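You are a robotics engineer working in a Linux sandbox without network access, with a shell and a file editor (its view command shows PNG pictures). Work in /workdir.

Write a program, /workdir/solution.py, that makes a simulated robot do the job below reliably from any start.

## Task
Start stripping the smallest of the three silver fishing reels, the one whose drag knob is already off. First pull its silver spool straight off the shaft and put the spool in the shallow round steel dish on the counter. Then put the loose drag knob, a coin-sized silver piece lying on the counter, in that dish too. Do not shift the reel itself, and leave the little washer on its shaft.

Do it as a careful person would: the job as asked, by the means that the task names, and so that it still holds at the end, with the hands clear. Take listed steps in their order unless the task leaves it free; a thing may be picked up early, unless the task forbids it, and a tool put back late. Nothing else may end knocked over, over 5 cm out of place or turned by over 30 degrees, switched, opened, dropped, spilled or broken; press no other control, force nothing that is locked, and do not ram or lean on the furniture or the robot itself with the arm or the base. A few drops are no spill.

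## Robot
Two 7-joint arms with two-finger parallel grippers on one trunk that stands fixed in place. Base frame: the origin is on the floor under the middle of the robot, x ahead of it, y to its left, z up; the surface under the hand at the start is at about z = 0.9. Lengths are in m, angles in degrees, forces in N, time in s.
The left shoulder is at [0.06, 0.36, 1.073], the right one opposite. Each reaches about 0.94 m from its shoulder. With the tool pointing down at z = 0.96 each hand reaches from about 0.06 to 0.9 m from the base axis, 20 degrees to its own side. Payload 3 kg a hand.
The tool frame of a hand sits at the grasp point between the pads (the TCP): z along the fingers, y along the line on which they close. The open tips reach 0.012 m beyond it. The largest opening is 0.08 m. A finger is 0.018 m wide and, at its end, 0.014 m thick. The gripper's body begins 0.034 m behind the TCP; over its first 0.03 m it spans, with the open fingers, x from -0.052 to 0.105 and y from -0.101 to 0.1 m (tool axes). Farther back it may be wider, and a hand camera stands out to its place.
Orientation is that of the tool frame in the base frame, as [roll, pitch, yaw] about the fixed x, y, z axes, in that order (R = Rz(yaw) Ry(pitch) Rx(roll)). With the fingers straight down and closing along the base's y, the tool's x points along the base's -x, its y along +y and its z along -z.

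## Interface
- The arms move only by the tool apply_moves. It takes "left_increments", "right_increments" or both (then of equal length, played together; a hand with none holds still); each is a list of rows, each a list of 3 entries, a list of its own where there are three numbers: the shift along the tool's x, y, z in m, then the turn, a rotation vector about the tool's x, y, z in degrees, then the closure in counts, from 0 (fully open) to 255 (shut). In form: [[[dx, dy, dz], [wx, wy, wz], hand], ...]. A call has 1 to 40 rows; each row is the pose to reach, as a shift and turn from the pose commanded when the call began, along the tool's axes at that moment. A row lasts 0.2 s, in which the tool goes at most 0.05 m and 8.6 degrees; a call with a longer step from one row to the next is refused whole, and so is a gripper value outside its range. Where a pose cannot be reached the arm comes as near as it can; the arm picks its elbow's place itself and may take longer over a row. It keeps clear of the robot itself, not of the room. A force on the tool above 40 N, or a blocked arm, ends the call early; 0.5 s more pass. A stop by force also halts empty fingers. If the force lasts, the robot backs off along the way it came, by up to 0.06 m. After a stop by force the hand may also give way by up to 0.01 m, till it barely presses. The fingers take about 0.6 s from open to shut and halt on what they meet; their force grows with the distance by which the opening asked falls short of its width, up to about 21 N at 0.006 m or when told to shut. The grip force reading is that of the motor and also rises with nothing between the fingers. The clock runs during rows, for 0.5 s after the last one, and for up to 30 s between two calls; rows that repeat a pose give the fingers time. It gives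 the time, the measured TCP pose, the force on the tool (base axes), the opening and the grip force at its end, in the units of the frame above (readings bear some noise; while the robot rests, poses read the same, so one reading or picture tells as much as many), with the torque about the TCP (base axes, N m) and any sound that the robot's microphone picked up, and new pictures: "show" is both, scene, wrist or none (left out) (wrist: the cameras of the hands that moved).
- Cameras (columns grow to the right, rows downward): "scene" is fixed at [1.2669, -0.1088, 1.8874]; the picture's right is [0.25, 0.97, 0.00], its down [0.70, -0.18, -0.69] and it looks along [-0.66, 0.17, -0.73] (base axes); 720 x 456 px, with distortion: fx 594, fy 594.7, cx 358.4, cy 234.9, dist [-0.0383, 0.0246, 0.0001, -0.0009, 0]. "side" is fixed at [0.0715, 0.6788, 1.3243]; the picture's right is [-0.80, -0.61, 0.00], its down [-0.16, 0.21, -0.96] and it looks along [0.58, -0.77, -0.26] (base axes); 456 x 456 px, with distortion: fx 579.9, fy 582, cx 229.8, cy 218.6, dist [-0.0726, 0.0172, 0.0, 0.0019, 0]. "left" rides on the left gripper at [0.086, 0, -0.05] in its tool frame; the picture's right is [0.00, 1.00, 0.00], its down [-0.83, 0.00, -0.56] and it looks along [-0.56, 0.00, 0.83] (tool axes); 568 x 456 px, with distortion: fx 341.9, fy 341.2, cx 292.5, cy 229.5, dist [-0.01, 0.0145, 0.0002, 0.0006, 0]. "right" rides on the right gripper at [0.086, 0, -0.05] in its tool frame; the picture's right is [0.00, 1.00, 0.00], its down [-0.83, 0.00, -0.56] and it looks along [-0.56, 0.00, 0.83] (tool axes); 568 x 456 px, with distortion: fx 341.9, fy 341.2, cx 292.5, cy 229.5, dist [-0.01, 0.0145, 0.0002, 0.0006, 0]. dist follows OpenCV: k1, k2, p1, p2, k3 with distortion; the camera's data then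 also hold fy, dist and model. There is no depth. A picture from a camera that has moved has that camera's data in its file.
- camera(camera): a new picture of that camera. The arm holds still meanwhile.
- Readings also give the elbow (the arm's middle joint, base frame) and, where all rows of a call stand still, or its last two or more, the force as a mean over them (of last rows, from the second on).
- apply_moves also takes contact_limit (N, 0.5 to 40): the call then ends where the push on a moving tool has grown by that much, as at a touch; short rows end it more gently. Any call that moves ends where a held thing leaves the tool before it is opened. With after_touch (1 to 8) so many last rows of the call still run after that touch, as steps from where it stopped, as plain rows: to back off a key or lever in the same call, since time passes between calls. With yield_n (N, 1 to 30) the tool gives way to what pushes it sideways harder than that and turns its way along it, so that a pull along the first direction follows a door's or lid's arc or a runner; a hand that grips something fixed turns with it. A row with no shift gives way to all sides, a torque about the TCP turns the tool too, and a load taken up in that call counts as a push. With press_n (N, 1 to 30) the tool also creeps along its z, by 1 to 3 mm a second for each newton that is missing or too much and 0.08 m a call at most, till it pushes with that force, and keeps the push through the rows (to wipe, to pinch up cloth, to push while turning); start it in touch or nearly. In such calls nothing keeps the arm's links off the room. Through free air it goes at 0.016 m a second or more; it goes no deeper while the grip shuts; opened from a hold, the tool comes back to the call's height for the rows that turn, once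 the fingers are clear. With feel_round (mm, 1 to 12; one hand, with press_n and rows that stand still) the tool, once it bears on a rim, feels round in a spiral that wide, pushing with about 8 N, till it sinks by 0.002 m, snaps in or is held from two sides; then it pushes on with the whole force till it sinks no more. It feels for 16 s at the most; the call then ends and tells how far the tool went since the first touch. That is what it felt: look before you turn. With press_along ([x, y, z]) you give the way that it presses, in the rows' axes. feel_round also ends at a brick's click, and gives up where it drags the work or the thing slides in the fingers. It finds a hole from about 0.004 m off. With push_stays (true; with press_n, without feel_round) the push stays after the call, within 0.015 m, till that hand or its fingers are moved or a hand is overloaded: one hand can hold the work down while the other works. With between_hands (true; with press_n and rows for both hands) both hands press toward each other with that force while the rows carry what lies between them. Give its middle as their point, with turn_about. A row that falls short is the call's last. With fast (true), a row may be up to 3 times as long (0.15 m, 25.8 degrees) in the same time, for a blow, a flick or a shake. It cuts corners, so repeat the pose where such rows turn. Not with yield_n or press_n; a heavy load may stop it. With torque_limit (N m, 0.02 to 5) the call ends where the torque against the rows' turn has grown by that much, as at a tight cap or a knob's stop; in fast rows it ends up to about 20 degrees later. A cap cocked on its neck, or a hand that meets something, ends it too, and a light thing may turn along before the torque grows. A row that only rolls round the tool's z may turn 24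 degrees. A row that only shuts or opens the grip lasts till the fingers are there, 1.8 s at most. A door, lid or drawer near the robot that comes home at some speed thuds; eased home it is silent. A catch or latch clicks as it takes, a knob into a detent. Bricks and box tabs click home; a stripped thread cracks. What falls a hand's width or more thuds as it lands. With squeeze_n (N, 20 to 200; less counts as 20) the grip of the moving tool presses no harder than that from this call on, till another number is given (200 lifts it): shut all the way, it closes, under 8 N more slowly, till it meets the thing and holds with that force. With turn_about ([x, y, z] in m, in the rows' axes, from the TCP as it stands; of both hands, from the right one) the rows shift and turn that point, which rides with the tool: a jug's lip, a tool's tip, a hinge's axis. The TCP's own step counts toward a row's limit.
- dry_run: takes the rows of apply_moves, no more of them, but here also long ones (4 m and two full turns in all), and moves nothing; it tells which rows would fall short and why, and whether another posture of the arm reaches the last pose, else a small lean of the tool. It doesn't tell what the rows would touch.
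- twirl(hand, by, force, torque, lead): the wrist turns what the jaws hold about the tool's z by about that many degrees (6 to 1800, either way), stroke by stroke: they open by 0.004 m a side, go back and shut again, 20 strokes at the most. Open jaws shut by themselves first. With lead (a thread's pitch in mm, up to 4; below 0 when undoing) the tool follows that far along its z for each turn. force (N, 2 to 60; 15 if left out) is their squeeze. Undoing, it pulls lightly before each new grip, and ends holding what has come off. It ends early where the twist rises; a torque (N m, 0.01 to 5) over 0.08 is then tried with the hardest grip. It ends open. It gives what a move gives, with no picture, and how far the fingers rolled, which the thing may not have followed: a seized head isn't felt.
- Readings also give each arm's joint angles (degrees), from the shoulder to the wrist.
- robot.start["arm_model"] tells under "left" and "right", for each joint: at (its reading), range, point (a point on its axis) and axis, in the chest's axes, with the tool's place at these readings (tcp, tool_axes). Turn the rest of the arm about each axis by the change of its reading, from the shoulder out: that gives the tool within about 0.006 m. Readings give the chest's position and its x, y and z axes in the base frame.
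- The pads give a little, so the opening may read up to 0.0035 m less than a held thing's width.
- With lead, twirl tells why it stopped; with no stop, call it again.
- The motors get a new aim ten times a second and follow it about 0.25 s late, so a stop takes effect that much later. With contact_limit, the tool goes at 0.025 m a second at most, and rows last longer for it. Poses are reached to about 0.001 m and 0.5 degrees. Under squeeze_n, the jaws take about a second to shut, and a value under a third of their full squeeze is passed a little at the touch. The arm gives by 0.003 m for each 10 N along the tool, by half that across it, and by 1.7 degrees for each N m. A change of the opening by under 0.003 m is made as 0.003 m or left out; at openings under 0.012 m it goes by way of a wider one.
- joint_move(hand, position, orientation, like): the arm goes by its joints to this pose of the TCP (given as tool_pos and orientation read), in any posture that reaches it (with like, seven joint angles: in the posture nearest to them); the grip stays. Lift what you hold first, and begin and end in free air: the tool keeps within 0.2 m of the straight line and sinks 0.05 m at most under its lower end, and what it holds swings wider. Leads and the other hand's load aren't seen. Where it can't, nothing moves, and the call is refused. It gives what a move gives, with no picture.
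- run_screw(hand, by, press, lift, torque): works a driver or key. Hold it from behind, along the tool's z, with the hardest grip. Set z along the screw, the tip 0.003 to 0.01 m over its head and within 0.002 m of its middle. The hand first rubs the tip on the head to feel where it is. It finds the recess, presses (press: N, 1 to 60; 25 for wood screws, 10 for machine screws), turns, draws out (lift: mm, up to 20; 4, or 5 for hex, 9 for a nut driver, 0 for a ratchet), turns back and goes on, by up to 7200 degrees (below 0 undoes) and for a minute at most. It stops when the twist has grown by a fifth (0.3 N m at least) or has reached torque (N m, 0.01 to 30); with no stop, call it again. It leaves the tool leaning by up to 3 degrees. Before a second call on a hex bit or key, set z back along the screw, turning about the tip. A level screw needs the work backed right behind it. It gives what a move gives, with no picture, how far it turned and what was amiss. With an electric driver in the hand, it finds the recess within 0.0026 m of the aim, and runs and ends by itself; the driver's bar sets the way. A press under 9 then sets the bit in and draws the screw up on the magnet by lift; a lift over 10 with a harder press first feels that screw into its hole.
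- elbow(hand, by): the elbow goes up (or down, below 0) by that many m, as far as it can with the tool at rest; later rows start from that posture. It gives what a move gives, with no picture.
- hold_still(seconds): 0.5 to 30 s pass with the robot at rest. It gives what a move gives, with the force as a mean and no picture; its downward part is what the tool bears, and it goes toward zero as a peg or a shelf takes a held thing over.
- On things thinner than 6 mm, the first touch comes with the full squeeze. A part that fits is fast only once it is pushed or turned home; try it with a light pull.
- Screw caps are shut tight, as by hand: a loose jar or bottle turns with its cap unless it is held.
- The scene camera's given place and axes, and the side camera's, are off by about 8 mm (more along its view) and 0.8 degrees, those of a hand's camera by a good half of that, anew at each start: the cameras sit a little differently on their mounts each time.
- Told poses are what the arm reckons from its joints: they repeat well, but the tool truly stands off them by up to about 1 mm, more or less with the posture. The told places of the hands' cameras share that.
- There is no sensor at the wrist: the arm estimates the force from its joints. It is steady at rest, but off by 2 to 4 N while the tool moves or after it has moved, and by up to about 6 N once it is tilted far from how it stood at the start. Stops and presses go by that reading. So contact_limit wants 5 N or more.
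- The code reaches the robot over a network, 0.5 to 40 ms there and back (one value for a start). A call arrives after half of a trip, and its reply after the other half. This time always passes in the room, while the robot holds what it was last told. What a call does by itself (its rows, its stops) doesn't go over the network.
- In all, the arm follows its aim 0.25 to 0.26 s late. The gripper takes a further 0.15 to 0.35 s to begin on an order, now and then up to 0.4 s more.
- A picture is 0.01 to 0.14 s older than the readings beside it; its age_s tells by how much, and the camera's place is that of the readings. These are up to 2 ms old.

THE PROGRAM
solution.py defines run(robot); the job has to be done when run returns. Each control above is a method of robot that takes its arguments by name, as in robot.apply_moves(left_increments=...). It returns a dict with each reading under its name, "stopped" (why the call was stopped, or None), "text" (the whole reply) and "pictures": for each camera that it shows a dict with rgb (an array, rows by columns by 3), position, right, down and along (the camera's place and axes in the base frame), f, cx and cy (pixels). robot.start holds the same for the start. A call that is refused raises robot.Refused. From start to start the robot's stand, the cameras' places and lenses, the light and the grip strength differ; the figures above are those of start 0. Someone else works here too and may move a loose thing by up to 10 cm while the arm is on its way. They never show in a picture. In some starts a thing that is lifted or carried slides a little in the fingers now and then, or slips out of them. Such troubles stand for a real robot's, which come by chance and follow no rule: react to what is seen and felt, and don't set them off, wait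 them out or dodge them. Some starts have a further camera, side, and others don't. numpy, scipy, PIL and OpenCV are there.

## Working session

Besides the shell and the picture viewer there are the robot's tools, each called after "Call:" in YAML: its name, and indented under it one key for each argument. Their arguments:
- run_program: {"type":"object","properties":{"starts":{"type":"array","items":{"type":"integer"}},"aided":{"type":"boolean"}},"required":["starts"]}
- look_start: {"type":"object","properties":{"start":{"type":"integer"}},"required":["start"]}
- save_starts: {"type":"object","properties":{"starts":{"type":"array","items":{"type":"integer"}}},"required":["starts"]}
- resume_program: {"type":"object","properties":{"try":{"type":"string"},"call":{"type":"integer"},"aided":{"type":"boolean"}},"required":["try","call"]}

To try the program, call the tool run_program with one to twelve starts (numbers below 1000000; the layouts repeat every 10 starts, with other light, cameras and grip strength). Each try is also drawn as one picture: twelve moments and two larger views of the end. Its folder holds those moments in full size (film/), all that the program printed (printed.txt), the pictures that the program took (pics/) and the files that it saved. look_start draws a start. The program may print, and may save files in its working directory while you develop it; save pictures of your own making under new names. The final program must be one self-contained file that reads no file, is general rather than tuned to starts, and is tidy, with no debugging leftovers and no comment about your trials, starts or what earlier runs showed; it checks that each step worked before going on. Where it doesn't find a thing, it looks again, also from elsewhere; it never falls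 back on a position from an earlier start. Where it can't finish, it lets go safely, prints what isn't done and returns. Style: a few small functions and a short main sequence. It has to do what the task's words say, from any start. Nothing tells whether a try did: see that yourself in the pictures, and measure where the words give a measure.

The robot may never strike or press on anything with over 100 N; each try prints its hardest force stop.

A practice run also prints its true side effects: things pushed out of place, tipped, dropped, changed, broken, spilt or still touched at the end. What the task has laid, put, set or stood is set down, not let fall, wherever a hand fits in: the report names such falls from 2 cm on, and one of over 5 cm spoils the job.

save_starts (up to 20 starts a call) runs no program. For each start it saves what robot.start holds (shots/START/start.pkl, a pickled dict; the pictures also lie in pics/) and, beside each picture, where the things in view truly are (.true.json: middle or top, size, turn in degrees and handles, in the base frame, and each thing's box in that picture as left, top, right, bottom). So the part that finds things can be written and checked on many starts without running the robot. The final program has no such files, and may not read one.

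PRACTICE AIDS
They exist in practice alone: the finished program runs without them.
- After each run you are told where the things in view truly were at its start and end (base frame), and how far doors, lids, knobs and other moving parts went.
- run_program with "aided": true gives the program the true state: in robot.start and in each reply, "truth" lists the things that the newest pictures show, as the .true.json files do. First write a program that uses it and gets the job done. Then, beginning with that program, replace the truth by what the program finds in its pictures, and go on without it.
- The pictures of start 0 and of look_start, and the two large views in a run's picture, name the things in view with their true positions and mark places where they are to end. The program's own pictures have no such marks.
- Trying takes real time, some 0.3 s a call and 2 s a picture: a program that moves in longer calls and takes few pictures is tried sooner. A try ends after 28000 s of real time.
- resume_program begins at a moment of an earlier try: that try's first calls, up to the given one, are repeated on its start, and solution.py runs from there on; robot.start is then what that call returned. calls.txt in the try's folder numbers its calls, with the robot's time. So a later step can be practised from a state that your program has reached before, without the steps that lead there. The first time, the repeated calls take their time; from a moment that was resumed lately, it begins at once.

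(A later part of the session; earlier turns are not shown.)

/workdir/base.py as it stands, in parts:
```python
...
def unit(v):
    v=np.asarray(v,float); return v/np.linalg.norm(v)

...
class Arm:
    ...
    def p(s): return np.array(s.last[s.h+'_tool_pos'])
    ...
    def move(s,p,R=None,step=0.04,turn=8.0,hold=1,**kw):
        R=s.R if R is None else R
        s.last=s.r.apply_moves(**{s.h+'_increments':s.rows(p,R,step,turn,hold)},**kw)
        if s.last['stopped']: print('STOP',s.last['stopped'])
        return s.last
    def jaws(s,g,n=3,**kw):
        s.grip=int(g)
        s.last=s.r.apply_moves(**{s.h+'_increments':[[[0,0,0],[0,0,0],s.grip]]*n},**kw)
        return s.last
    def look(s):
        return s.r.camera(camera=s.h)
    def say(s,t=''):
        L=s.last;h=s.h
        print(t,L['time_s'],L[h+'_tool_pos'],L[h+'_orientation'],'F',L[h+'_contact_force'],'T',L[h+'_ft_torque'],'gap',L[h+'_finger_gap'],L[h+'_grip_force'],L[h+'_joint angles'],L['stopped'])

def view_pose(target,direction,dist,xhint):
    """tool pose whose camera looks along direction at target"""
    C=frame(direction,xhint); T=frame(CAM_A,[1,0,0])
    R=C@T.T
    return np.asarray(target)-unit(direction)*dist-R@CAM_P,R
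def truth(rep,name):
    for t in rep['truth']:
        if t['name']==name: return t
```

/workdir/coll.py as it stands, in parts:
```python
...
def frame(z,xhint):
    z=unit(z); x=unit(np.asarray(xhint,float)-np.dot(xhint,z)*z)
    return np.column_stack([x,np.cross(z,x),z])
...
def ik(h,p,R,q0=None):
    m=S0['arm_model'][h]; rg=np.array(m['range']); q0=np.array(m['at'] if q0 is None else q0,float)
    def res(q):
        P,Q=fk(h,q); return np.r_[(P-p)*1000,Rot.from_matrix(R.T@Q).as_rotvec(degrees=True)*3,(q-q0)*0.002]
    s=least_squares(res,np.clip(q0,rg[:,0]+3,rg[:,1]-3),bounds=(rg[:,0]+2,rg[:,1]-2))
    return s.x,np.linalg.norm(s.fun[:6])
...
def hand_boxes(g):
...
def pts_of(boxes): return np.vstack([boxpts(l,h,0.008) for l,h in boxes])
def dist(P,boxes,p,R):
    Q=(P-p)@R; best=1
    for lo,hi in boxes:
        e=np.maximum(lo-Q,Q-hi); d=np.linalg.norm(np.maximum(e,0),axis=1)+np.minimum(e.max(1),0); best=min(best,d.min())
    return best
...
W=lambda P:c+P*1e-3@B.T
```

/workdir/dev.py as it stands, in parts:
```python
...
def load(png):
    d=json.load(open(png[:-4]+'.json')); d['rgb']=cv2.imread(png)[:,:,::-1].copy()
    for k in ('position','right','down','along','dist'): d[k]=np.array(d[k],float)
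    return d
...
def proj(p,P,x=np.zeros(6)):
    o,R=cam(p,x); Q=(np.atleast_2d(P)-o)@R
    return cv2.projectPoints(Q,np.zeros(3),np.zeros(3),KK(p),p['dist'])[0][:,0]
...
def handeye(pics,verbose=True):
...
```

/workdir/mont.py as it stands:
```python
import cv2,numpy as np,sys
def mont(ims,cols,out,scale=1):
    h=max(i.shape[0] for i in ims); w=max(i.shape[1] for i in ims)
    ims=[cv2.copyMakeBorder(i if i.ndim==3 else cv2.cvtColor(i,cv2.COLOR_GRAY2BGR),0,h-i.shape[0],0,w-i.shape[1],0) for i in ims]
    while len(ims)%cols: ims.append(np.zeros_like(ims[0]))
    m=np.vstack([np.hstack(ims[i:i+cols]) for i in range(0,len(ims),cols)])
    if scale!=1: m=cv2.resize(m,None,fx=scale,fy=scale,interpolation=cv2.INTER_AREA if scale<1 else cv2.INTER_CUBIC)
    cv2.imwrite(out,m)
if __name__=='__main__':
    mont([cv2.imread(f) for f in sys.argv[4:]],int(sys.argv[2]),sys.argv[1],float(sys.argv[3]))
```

```bash
cd /workdir; cat > s2.py <<'E'
from coll import *
fL,bL=hand_boxes(0.056); fR,bR=hand_boxes(0.024)
PL=pts_of(fL+bL); PR=pts_of(fR+bR)
rot=lambda ax,d: Rot.from_rotvec(np.radians(d)*ax).as_matrix()
for lean in (-10,0,10):
    R=rot(u,lean)@frame(v,a); p=c+0.07*u-0.013*a-0.008*R[:,2]
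    P=PR@R.T+p
    for q0 in (None,[40,40,0,90,40,60,-90],[40,40,0,90,40,60,90]):
        q,e=ik('right',p,R,q0); print('   ',q.round(0),round(e,1))
    print('right lean',lean,R[:,2].round(2),'table',round(P[:,2].min()-0.9,3),'reel',round(dist(W(np.vstack([spool,rest])),fR+bR,p,R),4))
    for psi in (-90,-70,-50,-30,0,30,60,90,120,150,180):
        s=''
        for ll in (0,15,30):
            x=np.cos(np.radians(psi))*u+np.sin(np.radians(psi))*v
            RL=frame(-a,x); RL=rot(RL[:,1],ll*(1 if psi<0 else -1))@RL; pL=c+0.0165*a-0.004*RL[:,2]
            s+='  | %d: hands %d table %d reel %d'%(ll,1e3*dist(P,fL+bL,pL,RL),1e3*((PL@RL.T+pL)[:,2].min()-.9),1e3*dist(W(rest),fL+bL,pL,RL))
        print(psi,s)
E
python3 s2.py
```

```text
    [ 16.  28.  19. 111.  95.  34.  39.] 0.0
    [  -5.   55.   37.   86. -122.  -31. -127.] 0.0
    [ 34.  26.  -1. 111. 100.  40.  40.] 0.0
right lean -10 [ 0.16  0.86 -0.48] table 0.014 reel 0.0047
-90   | 0: hands 12 table 56 reel 5  | 15: hands 10 table 52 reel 3  | 30: hands 8 table 37 reel 2
-70   | 0: hands 0 table 48 reel 5  | 15: hands 4 table 45 reel 3  | 30: hands 15 table 33 reel 2
-50   | 0: hands -14 table 42 reel 5  | 15: hands -6 table 34 reel 3  | 30: hands 15 table 24 reel 2
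-30   | 0: hands -8 table 37 reel 5  | 15: hands -1 table 30 reel 3  | 30: hands 10 table 21 reel 2
0   | 0: hands 7 table 36 reel 0  | 15: hands 0 table 30 reel 0  | 30: hands -20 table 22 reel 0
30   | 0: hands -13 table 44 reel 0  | 15: hands -17 table 24 reel -2  | 30: hands -16 table 2 reel -2
60   | 0: hands -11 table 35 reel 1  | 15: hands -2 table 9 reel 3  | 30: hands 5 table -12 reel 2
90   | 0: hands 12 table 34 reel 5  | 15: hands 10 table 9 reel 3  | 30: hands 8 table -12 reel 2
120   | 0: hands 16 table 45 reel 5  | 15: hands 17 table 21 reel 3  | 30: hands 18 table 0 reel 2
150   | 0: hands 8 table 37 reel 5  | 15: hands 10 table 30 reel 3  | 30: hands 10 table 21 reel 2
180   | 0: hands 7 table 36 reel 0  | 15: hands 6 table 39 reel 0  | 30: hands 6 table 33 reel 0
    [ 19.  27.  19. 110.  82.  25.  54.] 0.0
    [ -30.   66.   68.  113.  -60.   11. -207.] 0.0
    [ 35.  25.   1. 110.  88.  31.  53.] 0.0
right lean 0 [ 0.17  0.76 -0.62] table 0.025 reel 0.004
-90   | 0: hands 9 table 56 reel 5  | 15: hands 10 table 52 reel 3  | 30: hands 9 table 37 reel 2
-70   | 0: hands 0 table 48 reel 5  | 15: hands 3 table 45 reel 3  | 30: hands 13 table 33 reel 2
-50   | 0: hands -13 table 42 reel 5  | 15: hands -11 table 34 reel 3  | 30: hands 4 table 24 reel 2
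-30   | 0: hands -14 table 37 reel 5  | 15: hands -12 table 30 reel 3  | 30: hands 3 table 21 reel 2
0   | 0: hands 0 table 36 reel 0  | 15: hands -1 table 30 reel 0  | 30: hands -20 table 22 reel 0
30   | 0: hands -17 table 44 reel 0  | 15: hands -26 table 24 reel -2  | 30: hands -24 table 2 reel -2
60   | 0: hands -22 table 35 reel 1  | 15: hands -12 table 9 reel 3  | 30: hands -4 table -12 reel 2
90   | 0: hands 9 table 34 reel 5  | 15: hands 10 table 9 reel 3  | 30: hands 9 table -12 reel 2
120   | 0: hands 12 table 45 reel 5  | 15: hands 11 table 21 reel 3  | 30: hands 12 table 0 reel 2
150   | 0: hands 2 table 37 reel 5  | 15: hands 2 table 30 reel 3  | 30: hands 3 table 21 reel 2
180   | 0: hands 0 table 36 reel 0  | 15: hands 0 table 39 reel 0  | 30: hands 0 table 33 reel 0
    [ 25.  26.  15. 111.  62.  20.  74.] 0.0
    [ -25.   55.   64.  112.  -50.   15. -207.] 0.0
    [ 37.  25.   2. 110.  69.  24.  71.] 0.0
right lean 10 [ 0.18  0.64 -0.75] table 0.029 reel 0.0018
-90   | 0: hands -9 table 56 reel 5  | 15: hands 9 table 52 reel 3  | 30: hands 10 table 37 reel 2
-70   | 0: hands 3 table 48 reel 5  | 15: hands 5 table 45 reel 3  | 30: hands 10 table 33 reel 2
-50   | 0: hands -14 table 42 reel 5  | 15: hands -11 table 34 reel 3  | 30: hands -3 table 24 reel 2
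-30   | 0: hands -9 table 37 reel 5  | 15: hands -15 table 30 reel 3  | 30: hands -4 table 21 reel 2
0   | 0: hands -4 table 36 reel 0  | 15: hands -5 table 30 reel 0  | 30: hands -21 table 22 reel 0
30   | 0: hands -17 table 44 reel 0  | 15: hands -25 table 24 reel -2  | 30: hands -24 table 2 reel -2
60   | 0: hands -25 table 35 reel 1  | 15: hands -24 table 9 reel 3  | 30: hands -13 table -12 reel 2
90   | 0: hands -9 table 34 reel 5  | 15: hands 9 table 9 reel 3  | 30: hands 10 table -12 reel 2
120   | 0: hands 8 table 45 reel 5  | 15: hands 8 table 21 reel 3  | 30: hands 6 table 0 reel 2
150   | 0: hands -1 table 37 reel 5  | 15: hands -1 table 30 reel 3  | 30: hands -1 table 21 reel 2
180   | 0: hands -4 table 36 reel 0  | 15: hands -4 table 39 reel 0  | 30: hands -4 table 33 reel 0
```

```bash
cd /workdir; cat > main_x3.py <<'E'
def tr(rep):
    for t in rep.get('truth',[]):
        if t['name'] in ('small silver reel','small silver reel spool') or 'washer' in t['name']: print('      ',t['name'],t['centre'],t.get('size'),t.get('yaw'),t.get('tilt'))
rot=lambda ax,d: Rot.from_rotvec(np.radians(d)*ax).as_matrix()
def run(robot):
    L=Arm(robot,'left'); Q=Arm(robot,'right')
    c=np.array(truth(robot.start,'small silver reel spool')['centre'])+[0,0.0004,0]
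    a=unit([-0.05,0.64,0.768]); v=np.array([0.17,0.76,-0.625]); v=unit(v-(v@a)*a); u=np.cross(a,v)
    R=rot(u,-5)@frame(v,a); p=c+0.0705*u-0.013*a-0.008*R[:,2]
    RL=frame(-a,-v); RL=rot(RL[:,1],10)@RL; pL=c+0.0165*a-0.004*RL[:,2]
    L.grip=70
    L.move(pL+a*0.15,RL,hold=2); L.say('L pre'); Q.last=L.last
    Q.grip=180
    Q.move(p-R[:,2]*0.1,R,hold=2); Q.say('R pre'); tr(Q.look())
    Q.move(p-R[:,2]*0.03,R,hold=2); Q.say('R pre'); tr(Q.look())
    Q.move(p,R,step=0.005,hold=2,contact_limit=8); Q.say('R at'); tr(Q.look())
    Q.jaws(255,n=8); Q.say('shut'); tr(Q.look()); L.last=Q.last
    L.move(pL+a*0.04,RL,step=0.02,hold=2); L.say('L pre'); tr(L.look())
    L.move(pL,RL,step=0.005,hold=2,contact_limit=8); L.say('at'); tr(L.look()); robot.camera(camera='scene'); robot.camera(camera='side')
    L.jaws(255,n=8); L.say('shut'); tr(L.look())
    for i,s in enumerate([1,2,3,4,6,8,10,14,20,30,40,50]):
        L.move(pL+a*s*1e-3,RL,step=0.002,hold=3); print('pull',s,((L.p-pL)@np.column_stack([u,v,a])*1e3).round(1),L.last['left_contact_force'],L.last['right_contact_force'],L.last['left_finger_gap'],L.last['right_finger_gap'],L.last['text'].split('\n')[-1][:80])
        if i%2: tr(L.look())
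    tr(Q.look())
E
cat base.py main_x3.py > solution.py
```

```text
(no output)
```

Call:
run_program:
  starts: [0]
  aided: true

```text
start 0: the program ran to its end; ended at 40 s after 36 calls; force stops 0; side effects: reel small is still touched; reel small spool is still touched; picture: runs/004_start0/film.png
truly, at the start (base frame, m): small silver reel middle [0.644, 0.064, 0.938], turned -103.0 degrees; small silver reel spool middle [0.672, 0.08, 0.962], turned -103.0 degrees; parts dish middle [0.423, -0.1, 0.911], turned -90.0 degrees; small silver reel drag knob middle [0.707, -0.015, 0.906], turned -90.0 degrees; large silver reel drag knob middle [0.727, -0.316, 1.005], turned -115.0 degrees; medium silver reel drag knob middle [0.723, -0.181, 0.99], turned -129.0 degrees; large silver reel bail middle [0.698, -0.34, 0.996], turned to -0.0 degrees (shut 0.0, open 118.0); medium silver reel bail middle [0.738, -0.208, 0.979], turned to -0.0 degrees (shut 0.0, open 118.0); medium silver reel spool middle [0.716, -0.196, 0.97], turned -129.0 degrees; large silver reel spool middle [0.725, -0.335, 0.982], turned -115.0 degrees; bronze reel bail middle [0.651, 0.348, 1.0], turned to -0.0 degrees (shut 0.0, open 118.0); bronze reel drag knob middle [0.628, 0.377, 1.002], turned -93.0 degrees; medium silver reel rotor middle [0.711, -0.209, 0.953], turned to -0.0 degrees (shut 0.0, open 360.0); bronze reel spool middle [0.632, 0.359, 0.98], turned -93.0 degrees; medium silver reel anti-reverse switch middle [0.722, -0.235, 0.939], turned to -22.0 degrees (shut -22.0, open 22.0); large silver reel rotor middle [0.723, -0.352, 0.962], turned to 0.0 degrees (shut 0.0, open 360.0)
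truly, at the end (base frame, m): small silver reel middle [0.645, 0.063, 0.938], turned -104.0 degrees; small silver reel spool middle [0.668, 0.108, 0.999], turned -103.0 degrees; parts dish middle [0.423, -0.1, 0.911], turned -90.0 degrees; small silver reel drag knob middle [0.707, -0.015, 0.906], turned -90.0 degrees; small silver reel rotor middle [0.674, 0.066, 0.946], turned to 10.0 degrees (shut 0.0, open 360.0); small silver reel washer middle [0.673, 0.077, 0.96], turned -104.0 degrees; small silver reel bail middle [0.695, 0.087, 0.961], turned to -0.0 degrees (shut 0.0, open 118.0); small silver reel crank middle [0.68, 0.083, 0.913], turned to 1.9 degrees (shut 0.0, open 360.0); small silver reel grip middle [0.691, 0.124, 0.913], turned to -32.2 degrees (shut 0.0, open 360.0); torn tissue scrap middle [0.682, -0.079, 0.906], its own corners [[0.654, -0.092, 0.902], [0.689, -0.105, 0.9], [0.698, -0.074, 0.902], [0.679, -0.052, 0.9]], 64% lying open; bronze reel middle [0.598, 0.332, 0.949], turned -93.0 degrees; bronze reel bail middle [0.651, 0.348, 1.0], turned to -0.0 degrees (shut 0.0, open 118.0); bronze reel rotor middle [0.636, 0.344, 0.96], turned to -0.0 degrees (shut 0.0, open 360.0); long tray middle [0.608, 0.02, 0.72], turned -90.0 degrees; bronze reel spool middle [0.632, 0.359, 0.98], turned -93.0 degrees; 47 g barrel sinker middle [0.572, 0.146, 0.709], turned -92.0 degrees
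truly, parts that move: large silver reel bail turns from 0 (shut) to 118 (open) degrees: -0 at the start, -0 to -0 on the way, -0 at the end; medium silver reel bail turns from 0 (shut) to 118 (open) degrees: -0 at the start, -0 to -0 on the way, -0 at the end; bronze reel bail turns from 0 (shut) to 118 (open) degrees: -0 at the start, -0 to -0 on the way, -0 at the end; medium silver reel rotor turns from 0 (shut) to 360 (open) degrees: -0 at the start, -0 to -0 on the way, -0 at the end; medium silver reel anti-reverse switch turns from -22 (shut) to 22 (open) degrees: -22 at the start, -22 to -22 on the way, -22 at the end; large silver reel rotor turns from 0 (shut) to 360 (open) degrees: 0 at the start, 0 to 0 on the way, 0 at the end; small silver reel bail turns from 0 (shut) to 118 (open) degrees: -0 at the start, -0 to -0 on the way, -0 at the end; small silver reel rotor turns from 0 (shut) to 360 (open) degrees: -0 at the start, -5.1 to 10.5 on the way, 10 at the end
.671, 0.078, 0.963] [0.045, 0.044, 0.038] -103.0 39
pull 3 [-0.1 -0.3  3.5] [2.1, -1.0, -2.3] [-5.3, -0.7, 0.0] 0.0422 0.002 chest axes: [[1.0, 0.0, 0.0], [0.0, 1.0, 0.0], [0.0, 0.0, 1.0]]
pull 4 [-0.4 -0.1  3.4] [3.0, -0.4, -1.8] [-5.8, -0.5, -0.1] 0.0422 0.002 chest axes: [[1.0, 0.0, 0.0], [0.0, 1.0, 0.0], [0.0, 0.0, 1.0]]
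       small silver reel [0.644, 0.062, 0.938] [0.032, 0.087, 0.097] -106.0 40
       small silver reel spool [0.671, 0.079, 0.964] [0.045, 0.044, 0.038] -103.0 39
pull 6 [ 0.3 -0.4  5.6] [2.6, -1.0, -1.2] [-5.5, -0.6, 0.0] 0.0422 0.002 chest axes: [[1.0, 0.0, 0.0], [0.0, 1.0, 0.0], [0.0, 0.0, 1.0]]
pull 8 [ 0.4 -0.2  8. ] [1.6, -0.4, -1.6] [-5.5, -0.1, 0.5] 0.0422 0.002 chest axes: [[1.0, 0.0, -0.0001], [0.0, 1.0, 0.0], [0.0001, 0.0, 1.0]]
       small silver reel [0.645, 0.063, 0.939] [0.032, 0.087, 0.097] -105.0 40
       small silver reel spool [0.67, 0.081, 0.968] [0.045, 0.044, 0.038] -103.0 40
pull 10 [0.3 0.  9.6] [2.4, -0.8, -1.8] [-5.4, 0.5, 0.4] 0.0422 0.002 chest axes: [[1.0, 0.0, 0.0], [0.0, 1.0, 0.0], [0.0, 0.0, 1.0]]
pull 14 [-0.5  0.2 14.4] [0.6, -1.0, -1.8] [-3.6, -0.4, 0.5] 0.0422 0.002 chest axes: [[1.0, 0.0, 0.0], [0.0, 1.0, 0.0], [0.0, 0.0, 1.0]]
       small silver reel [0.645, 0.063, 0.938] [0.032, 0.087, 0.097] -104.0 39
       small silver reel spool [0.671, 0.086, 0.972] [0.045, 0.044, 0.038] -103.0 40
pull 20 [ 0.3 -0.1 19.7] [1.8, -0.6, -1.8] [-4.6, -0.1, 0.8] 0.0422 0.002 chest axes: [[1.0, 0.0, 0.0], [0.0, 1.0, 0.0], [0.0, 0.0, 1.0]]
pull 30 [ 0.  -0.3 30.4] [0.5, -0.5, -1.2] [-2.2, -0.4, -0.1] 0.0422 0.002 chest axes: [[1.0, 0.0, 0.0], [0.0, 1.0, 0.0], [0.0, 0.0, 1.0]]
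       small silver reel [0.646, 0.063, 0.938] [0.032, 0.087, 0.097] -104.0 40
       small silver reel spool [0.67, 0.096, 0.985] [0.045, 0.044, 0.038] -103.0 40
pull 40 [-0.3  0.2 40.1] [0.1, 0.9, -1.2] [-2.8, -0.4, -0.1] 0.0422 0.002 chest axes: [[1.0, 0.0, 0.0], [0.0, 1.0, 0.0], [0.0, 0.0, 1.0]]
pull 50 [ 0.6 -0.2 49.8] [-0.1, -0.3, -1.3] [-2.6, -0.6, 0.0] 0.0422 0.002 chest axes: [[1.0, 0.0, 0.0], [0.0, 1.0, 0.0], [0.0, 0.0, 1.0]]
       small silver reel [0.645, 0.063, 0.938] [0.032, 0.087, 0.097] -104.0 40
       small silver reel spool [0.668, 0.108, 0.999] [0.045, 0.044, 0.038] -103.0 40
       small silver reel [0.645, 0.063, 0.938] [0.032, 0.087, 0.097] -104.0 40
       small silver reel spool [0.668, 0.108, 0.999] [0.045, 0.044, 0.038] -103.0 40
       small silver reel washer [0.673, 0.077, 0.96] [0.012, 0.01, 0.001] -104.0 40
```

```bash
cd /workdir; cut -c1-190 runs/004_start0/printed.txt | head -34;  python3 mont.py v/a.png 3 1 $(ls runs/004_start0/pics/*.png | sed -n '5,13p')
```

```text
L pre 3.3 [0.6641, 0.1901, 1.0915] [-167.3, -48.5, -105.5] F [0.0, -0.8, -0.8] T [-0.36, -0.14, 0.04] gap 0.0581 0.1 [1.2, 11.7, 2.8, 107.8, 54.6, 67.6, 58.6] None
R pre 6.8 [0.5853, -0.0095, 1.0014] [165.1, -55.0, 96.5] F [-3.0, -1.3, -1.2] T [0.21, -0.32, -0.19] gap 0.0235 0.0 [13.0, 12.3, 15.6, 122.8, 85.7, 37.5, 48.7] None
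       small silver reel [0.644, 0.064, 0.938] [0.032, 0.087, 0.097] -103.0 40
       small silver reel spool [0.672, 0.08, 0.962] [0.045, 0.044, 0.038] -103.0 40
R pre 8.2 [0.5965, 0.0482, 0.9629] [165.1, -55.0, 96.6] F [-3.4, -1.4, 0.0] T [0.06, -0.3, -0.38] gap 0.0235 0.1 [16.8, 22.3, 17.8, 114.6, 89.0, 31.5, 46.1] None
       small silver reel [0.644, 0.064, 0.938] [0.032, 0.087, 0.097] -103.0 40
       small silver reel spool [0.672, 0.08, 0.962] [0.045, 0.044, 0.038] -103.0 40
R at 10.5 [0.6025, 0.073, 0.9462] [165.1, -55.0, 96.5] F [-2.6, -1.2, -0.4] T [0.13, -0.3, -0.14] gap 0.0235 0.0 [18.6, 27.0, 18.4, 110.3, 89.7, 29.2, 45.5] None
       small silver reel [0.644, 0.064, 0.938] [0.032, 0.087, 0.097] -103.0 40
       small silver reel spool [0.672, 0.08, 0.962] [0.045, 0.044, 0.038] -103.0 40
shut 13.0 [0.6024, 0.0731, 0.9461] [165.2, -55.0, 96.5] F [-2.4, -1.0, -0.3] T [0.09, -0.24, -0.15] gap 0.002 21.2 [18.6, 27.0, 18.4, 110.3, 89.6, 29.2, 45.6] None
       small silver reel [0.646, 0.064, 0.938] [0.032, 0.087, 0.097] -103.0 40
       small silver reel spool [0.673, 0.08, 0.962] [0.045, 0.044, 0.038] -103.0 40
L pre 15.1 [0.6698, 0.1198, 1.0082] [-167.3, -48.5, -105.1] F [0.0, -1.1, -0.6] T [-0.3, 0.0, 0.07] gap 0.0581 0.1 [5.8, 19.8, 6.6, 108.7, 59.8, 55.9, 54.9] None
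       small silver reel [0.645, 0.063, 0.938] [0.032, 0.087, 0.097] -103.0 40
       small silver reel spool [0.673, 0.08, 0.962] [0.045, 0.044, 0.038] -103.0 40
at 17.8 [0.6712, 0.0941, 0.9781] [-166.9, -48.5, -105.2] F [1.0, 0.6, 3.1] T [-0.22, 0.04, 0.06] gap 0.0581 0.3 [7.4, 23.4, 8.0, 107.8, 61.8, 51.9, 53.2] None
       small silver reel [0.645, 0.063, 0.938] [0.032, 0.087, 0.097] -104.0 40
       small silver reel spool [0.673, 0.078, 0.962] [0.045, 0.044, 0.038] -104.0 40
shut 20.2 [0.6711, 0.0933, 0.9772] [-166.9, -48.4, -105.7] F [2.1, -0.5, -0.3] T [-0.34, 0.06, 0.03] gap 0.0425 20.4 [7.5, 23.6, 8.0, 107.6, 61.5, 52.2, 53.1] None
       small silver reel [0.644, 0.062, 0.938] [0.032, 0.087, 0.097] -106.0 40
       small silver reel spool [0.671, 0.076, 0.961] [0.045, 0.044, 0.038] -103.0 40
pull 1 [0.  0.8 0.7] [3.5, -0.1, -0.5] [-5.8, -0.8, -0.3] 0.0425 0.002 chest axes: [[1.0, 0.0, 0.0], [0.0, 1.0, 0.0], [0.0, 0.0, 1.0]]
pull 2 [0.  0.3 2.4] [2.4, -0.1, -1.3] [-5.5, -0.4, -0.2] 0.0422 0.002 chest axes: [[1.0, 0.0, 0.0], [0.0, 1.0, 0.0], [0.0, 0.0, 1.0]]
       small silver reel [0.644, 0.062, 0.938] [0.032, 0.087, 0.097] -105.0 40
       small silver reel spool [0.671, 0.078, 0.963] [0.045, 0.044, 0.038] -103.0 39
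pull 3 [-0.1 -0.3  3.5] [2.1, -1.0, -2.3] [-5.3, -0.7, 0.0] 0.0422 0.002 chest axes: [[1.0, 0.0, 0.0], [0.0, 1.0, 0.0], [0.0, 0.0, 1.0]]
pull 4 [-0.4 -0.1  3.4] [3.0, -0.4, -1.8] [-5.8, -0.5, -0.1] 0.0422 0.002 chest axes: [[1.0, 0.0, 0.0], [0.0, 1.0, 0.0], [0.0, 0.0, 1.0]]
       small silver reel [0.644, 0.062, 0.938] [0.032, 0.087, 0.097] -106.0 40
       small silver reel spool [0.671, 0.079, 0.964] [0.045, 0.044, 0.038] -103.0 39
pull 6 [ 0.3 -0.4  5.6] [2.6, -1.0, -1.2] [-5.5, -0.6, 0.0] 0.0422 0.002 chest axes: [[1.0, 0.0, 0.0], [0.0, 1.0, 0.0], [0.0, 0.0, 1.0]]
pull 8 [ 0.4 -0.2  8. ] [1.6, -0.4, -1.6] [-5.5, -0.1, 0.5] 0.0422 0.002 chest axes: [[1.0, 0.0, -0.0001], [0.0, 1.0, 0.0], [0.0001, 0.0, 1.0]]
       small silver reel [0.645, 0.063, 0.939] [0.032, 0.087, 0.097] -105.0 40
       small silver reel spool [0.67, 0.081, 0.968] [0.045, 0.044, 0.038] -103.0 40
```

View /workdir/v/a.png

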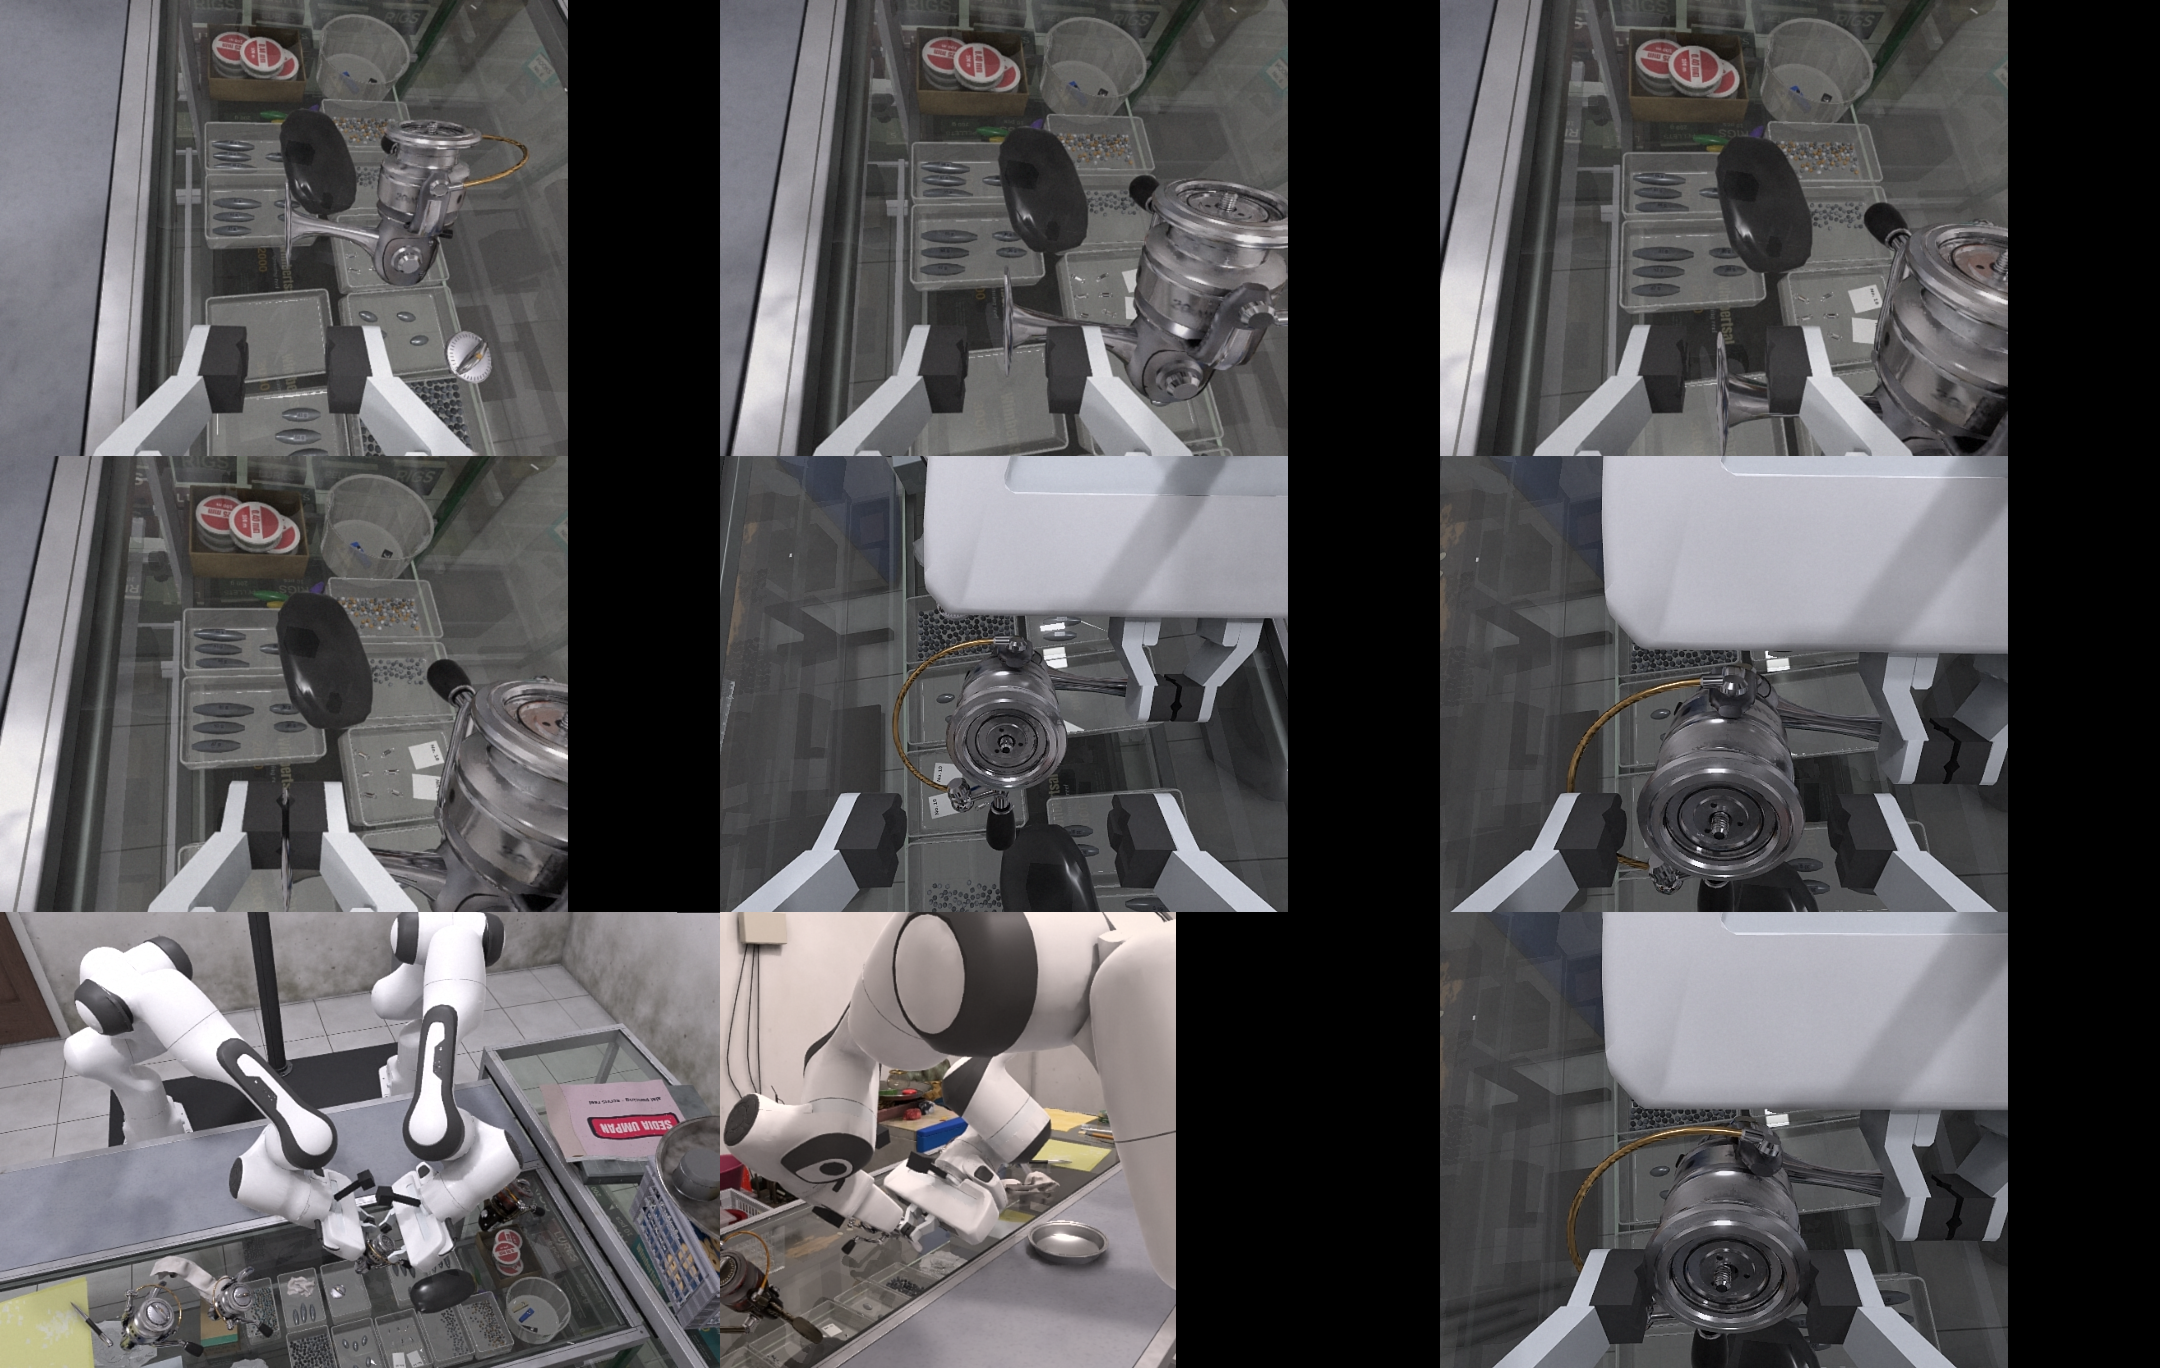

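```bash
cd /workdir; cat > main_x4.py <<'E'
rot=lambda ax,d: Rot.from_rotvec(np.radians(d)*unit(ax)).as_matrix()
def run(robot):
    L=Arm(robot,'left'); Q=Arm(robot,'right')
    k=np.array(truth(robot.start,'small silver reel drag knob')['centre'])
    d=np.array(truth(robot.start,'parts dish')['centre'])
    c=np.array(truth(robot.start,'small silver reel spool')['centre'])
    Q.move([0.45,-0.4,1.25]); L.last=Q.last
    def shot(p,R):
        L.move(p,R,hold=2); L.say(); L.look()
    D=frame([0,0,-1],[-1,0,0])
    shot([0.45,0.15,1.05],D)
    for g in (100,180,240,0):
        L.jaws(g); L.say(); L.look()
    shot(*view_pose(d,[0,0,-1],0.2,[-1,0,0]))
    shot(*view_pose(d,[0.56,0,-0.83],0.2,[-1,0,0]))
    shot(d+[-0.03,0,0.09],rot([0,1,0],-25)@D)
    shot(d+[0.0,0.1,0.15],D)
    shot(d+[0.05,0.0,0.07],D)
    shot(k+[-0.11,-0.03,0.13],D)
    shot(k+[-0.09,-0.04,0.075],rot([0,1,0],-30)@D)
    shot(k+[-0.07,-0.06,0.075],rot([0,1,0],-30)@D)
    L.move(k+[-0.11,-0.03,0.2],D)
    a=unit([-0.05,0.64,0.768])
    for dd in ([0,0,0],[0.04,0,0],[-0.04,0,0],[0,0.04,-0.02],[0,-0.04,0.03]):
        shot(c+a*0.08+dd,frame(-a,[0,-1,1]))
E
cat base.py main_x4.py > solution.py
```

```text
(no output)
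```

Call:
run_program:
  starts: [3]
  aided: true

```text
start 3: the program ran to its end; ended at 37 s after 38 calls; force stops 0; side effects: none; picture: runs/005_start3/film.png
truly, at the start (base frame, m): small silver reel middle [0.644, 0.064, 0.938], turned -103.0 degrees; small silver reel spool middle [0.672, 0.081, 0.962], turned -103.0 degrees; parts dish middle [0.423, -0.1, 0.911], turned -90.0 degrees; small silver reel drag knob middle [0.707, -0.015, 0.906], turned -90.0 degrees; bronze reel bail middle [0.651, 0.348, 1.0], turned to -0.0 degrees (shut 0.0, open 118.0); bronze reel drag knob middle [0.628, 0.378, 1.002], turned -93.0 degrees; bronze reel spool middle [0.632, 0.36, 0.98], turned -93.0 degrees; bronze reel rotor middle [0.636, 0.344, 0.96], turned to -0.0 degrees (shut 0.0, open 360.0); bronze reel anti-reverse switch middle [0.664, 0.328, 0.944], turned to -22.0 degrees (shut -22.0, open 22.0); bronze reel middle [0.598, 0.332, 0.949], turned -93.0 degrees; bronze reel crank middle [0.638, 0.367, 0.917], turned to -0.0 degrees (shut 0.0, open 360.0); small silver reel bail middle [0.691, 0.093, 0.959], turned to -0.0 degrees (shut 0.0, open 118.0); bronze reel grip middle [0.641, 0.421, 0.917], turned to 0.0 degrees (shut 0.0, open 360.0); small silver reel grip middle [0.687, 0.127, 0.913], turned to 0.0 degrees (shut 0.0, open 360.0); small silver reel rotor middle [0.673, 0.068, 0.946], turned to -0.0 degrees (shut 0.0, open 360.0); small silver reel crank middle [0.678, 0.085, 0.913], turned to -0.0 degrees (shut 0.0, open 360.0)
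truly, at the end (base frame, m): small silver reel middle [0.644, 0.064, 0.938], turned -103.0 degrees; small silver reel spool middle [0.672, 0.081, 0.962], turned -103.0 degrees; parts dish middle [0.465, -0.068, 0.911], turned -90.0 degrees; small silver reel drag knob middle [0.707, -0.015, 0.906], turned -90.0 degrees; small silver reel bail middle [0.691, 0.093, 0.959], turned to -0.0 degrees (shut 0.0, open 118.0); small silver reel rotor middle [0.673, 0.068, 0.946], turned to -0.0 degrees (shut 0.0, open 360.0); small silver reel anti-reverse switch middle [0.692, 0.052, 0.934], turned to -22.0 degrees (shut -22.0, open 22.0); small silver reel crank middle [0.678, 0.085, 0.913], turned to -0.0 degrees (shut 0.0, open 360.0); small silver reel grip middle [0.687, 0.127, 0.913], turned to 0.0 degrees (shut 0.0, open 360.0); torn tissue scrap middle [0.682, -0.079, 0.906], its own corners [[0.654, -0.092, 0.902], [0.689, -0.105, 0.9], [0.698, -0.074, 0.902], [0.679, -0.052, 0.9]], 64% lying open; bronze reel anti-reverse switch middle [0.664, 0.328, 0.944], turned to -22.0 degrees (shut -22.0, open 22.0); bronze reel bail middle [0.651, 0.348, 1.0], turned to -0.0 degrees (shut 0.0, open 118.0); bronze reel middle [0.598, 0.332, 0.949], turned -93.0 degrees; bronze reel rotor middle [0.636, 0.344, 0.96], turned to -0.0 degrees (shut 0.0, open 360.0); bronze reel spool middle [0.632, 0.36, 0.98], turned -93.0 degrees; medium silver reel drag knob middle [0.723, -0.181, 0.99], turned -129.0 degrees
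truly, parts that move: bronze reel bail turns from 0 (shut) to 118 (open) degrees: -0 at the start, -0 to -0 on the way, -0 at the end; bronze reel rotor turns from 0 (shut) to 360 (open) degrees: -0 at the start, -0 to -0 on the way, -0 at the end; bronze reel anti-reverse switch turns from -22 (shut) to 22 (open) degrees: -22 at the start, -22 to -22 on the way, -22 at the end; bronze reel crank turns from 0 (shut) to 360 (open) degrees: -0 at the start, -0 to -0 on the way, -0 at the end; small silver reel bail turns from 0 (shut) to 118 (open) degrees: -0 at the start, -0 to -0 on the way, -0 at the end; bronze reel grip turns from 0 (shut) to 360 (open) degrees: 0 at the start, 0 to 0 on the way, 0 at the end; small silver reel grip turns from 0 (shut) to 360 (open) degrees: 0 at the start, 0 to 0 on the way, 0 at the end; small silver reel rotor turns from 0 (shut) to 360 (open) degrees: -0 at the start, -0 to -0 on the way, -0 at the end
2, 1.05] [-179.9, 0.0, 179.9] F [-0.4, 0.6, 0.4] T [-0.15, -0.05, 0.04] gap 0.0241 0.0 [13.8, -17.2, 13.8, 140.1, 4.9, 56.7, 24.2] None
 9.5 [0.45, 0.1512, 1.05] [-179.9, 0.0, 179.9] F [-0.4, 0.6, 0.3] T [-0.14, -0.05, 0.06] gap 0.0041 0.0 [13.8, -17.2, 13.8, 140.1, 4.9, 56.7, 24.2] None
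 11.5 [0.45, 0.1512, 1.05] [-179.9, 0.0, 179.9] F [-0.3, 0.5, 0.2] T [-0.14, -0.03, 0.06] gap 0.0796 0.1 [13.8, -17.2, 13.8, 140.1, 4.9, 56.7, 24.2] None
 13.9 [0.4656, -0.1009, 1.0209] [179.8, -34.2, -179.8] F [-1.1, 0.5, -1.4] T [-0.2, -0.06, 0.09] gap 0.0796 0.1 [24.3, 32.1, 22.3, 82.7, 12.1, 91.8, 43.8] None
 15.9 [0.3973, -0.0998, 1.026] [179.9, -0.3, 180.0] F [-0.1, -0.2, -0.4] T [-0.03, -0.1, -0.07] gap 0.0796 0.0 [31.5, 7.1, 22.8, 117.2, -3.1, 56.6, 55.8] None
 17.7 [0.3934, -0.1001, 1.0011] [-179.8, 25.0, 180.0] F [-1.2, -0.9, 0.0] T [0.01, -0.17, 0.25] gap 0.0796 0.1 [36.2, 4.0, 21.5, 128.7, -36.6, 39.3, 84.5] None
 19.5 [0.4228, -0.0, 1.0615] [-179.9, -0.1, -179.8] F [0.4, -0.1, -1.2] T [0.05, -0.12, -0.07] gap 0.0796 0.0 [29.8, -5.7, 14.6, 126.6, 1.9, 59.0, 43.7] None
 21.3 [0.473, -0.1, 0.9802] [179.8, 0.2, 179.8] F [-0.2, 1.0, -1.0] T [-0.14, -0.15, -0.03] gap 0.0796 0.0 [33.2, 18.0, 16.1, 109.2, -6.5, 53.7, 52.2] None
 23.1 [0.5968, -0.0441, 1.0365] [179.8, 0.0, -179.7] F [-0.7, 0.4, -1.6] T [-0.11, -0.05, -0.05] gap 0.0796 0.0 [26.6, 23.8, 12.4, 91.5, -5.7, 65.4, 40.6] None
 24.9 [0.6169, -0.0556, 0.9809] [-179.8, 29.9, 179.9] F [0.2, 0.8, 0.5] T [-0.1, 0.07, 0.13] gap 0.0796 0.2 [37.6, 22.4, 0.6, 108.7, -37.9, 30.0, 68.0] None
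 26.1 [0.6372, -0.0752, 0.981] [-179.8, 29.8, 179.9] F [0.2, 0.3, -0.6] T [0.07, -0.03, 0.1] gap 0.0796 0.0 [37.5, 26.8, 1.2, 101.9, -36.2, 32.3, 66.1] None
 31.3 [0.6679, 0.133, 1.0244] [-177.2, -39.6, -89.6] F [0.5, 1.5, -1.4] T [-0.27, -0.08, -0.05] gap 0.0796 0.1 [8.2, 16.0, 5.3, 109.9, 48.6, 51.7, 74.0] None
 32.7 [0.7075, 0.1326, 1.0232] [-177.2, -39.6, -89.6] F [1.1, 1.9, -1.4] T [-0.26, 0.03, -0.12] gap 0.0796 0.0 [7.9, 22.4, 4.7, 100.8, 46.5, 54.0, 76.0] None
 34.1 [0.6276, 0.1322, 1.0238] [-177.5, -40.0, -89.7] F [0.8, 1.4, -1.2] T [-0.2, 0.0, -0.14] gap 0.0796 0.1 [8.3, 10.1, 6.1, 118.1, 50.9, 50.2, 72.0] None
 35.5 [0.6685, 0.1724, 1.0031] [-177.6, -40.0, -89.7] F [1.3, 1.5, -1.5] T [-0.15, -0.08, -0.26] gap 0.0796 0.1 [5.4, 16.9, 4.0, 111.3, 49.6, 53.4, 68.9] None
 37.1 [0.6679, 0.0912, 1.0536] [-177.1, -39.4, -89.6] F [1.9, 2.2, -1.9] T [-0.34, 0.11, -0.18] gap 0.0796 0.1 [10.9, 15.6, 6.5, 106.9, 46.5, 51.4, 80.3] None
```

```bash
cd /workdir; ls runs/005_start3/pics/*left.png | xargs -n1 basename | tr '\n' ' '; python3 mont.py v/a.png 4 0.75 $(ls runs/005_start3/pics/*left.png | sed -n '2p;4p;7,16p')
```

```text
000_left.png 003_left.png 006_left.png 008_left.png 010_left.png 013_left.png 015_left.png 017_left.png 020_left.png 022_left.png 024_left.png 027_left.png 029_left.png 031_left.png 035_left.png 037_left.png 039_left.png 041_left.png 044_left.png 
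```

View /workdir/v/a.png

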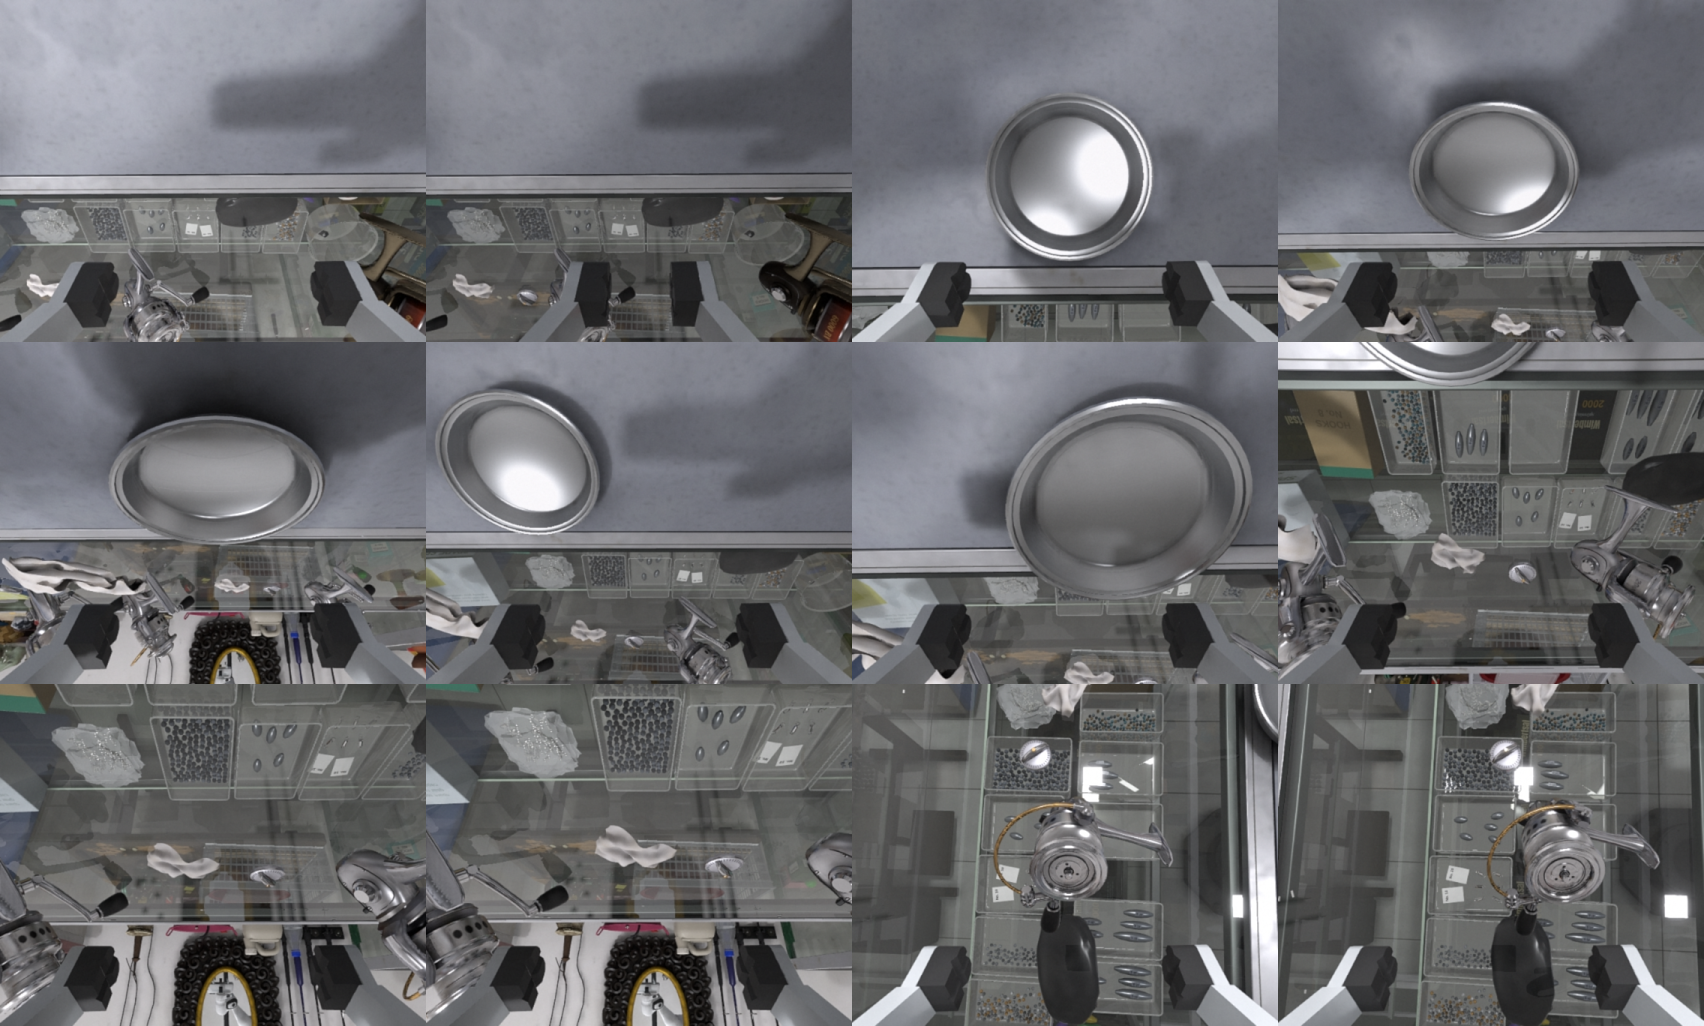

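```bash
cd /workdir; cat > z1.py <<'E'
from dev import *
P={os.path.basename(f)[:3]:load(f) for f in sorted(glob.glob('runs/005_start3/pics/*left.png'))}
x=handeye([P[k] for k in ('000','003','017','022','027','029','031','035','037','039','041','044')]); np.save('x3.npy',x)
ims=[]
k=np.array([0.707,-0.015,0.906])
def crop(p,q,r,S=400):
    M=np.array([[2*r/S,0,q[0]-r],[0,2*r/S,q[1]-r]]); return cv2.warpAffine(p['rgb'][:,:,::-1],M,(S,S),flags=cv2.INTER_CUBIC|cv2.WARP_INVERSE_MAP)
for n in ('027','029','031','035'):
    ims.append(crop(P[n],proj(P[n],k,x)[0],40))
for n,q in (('003',(115,395)),('003',(450,395)),('008',(215,395)),('008',(360,395))):
    ims.append(crop(P[n],q,60))
mont(ims,4,'v/a.png')
E
python3 z1.py
```

```text
n 6717 inl 3385 med 0.8912460484298154 t mm [ 2.14 -4.51 -2.97] rot deg [-0.38  0.09  0.33]
```

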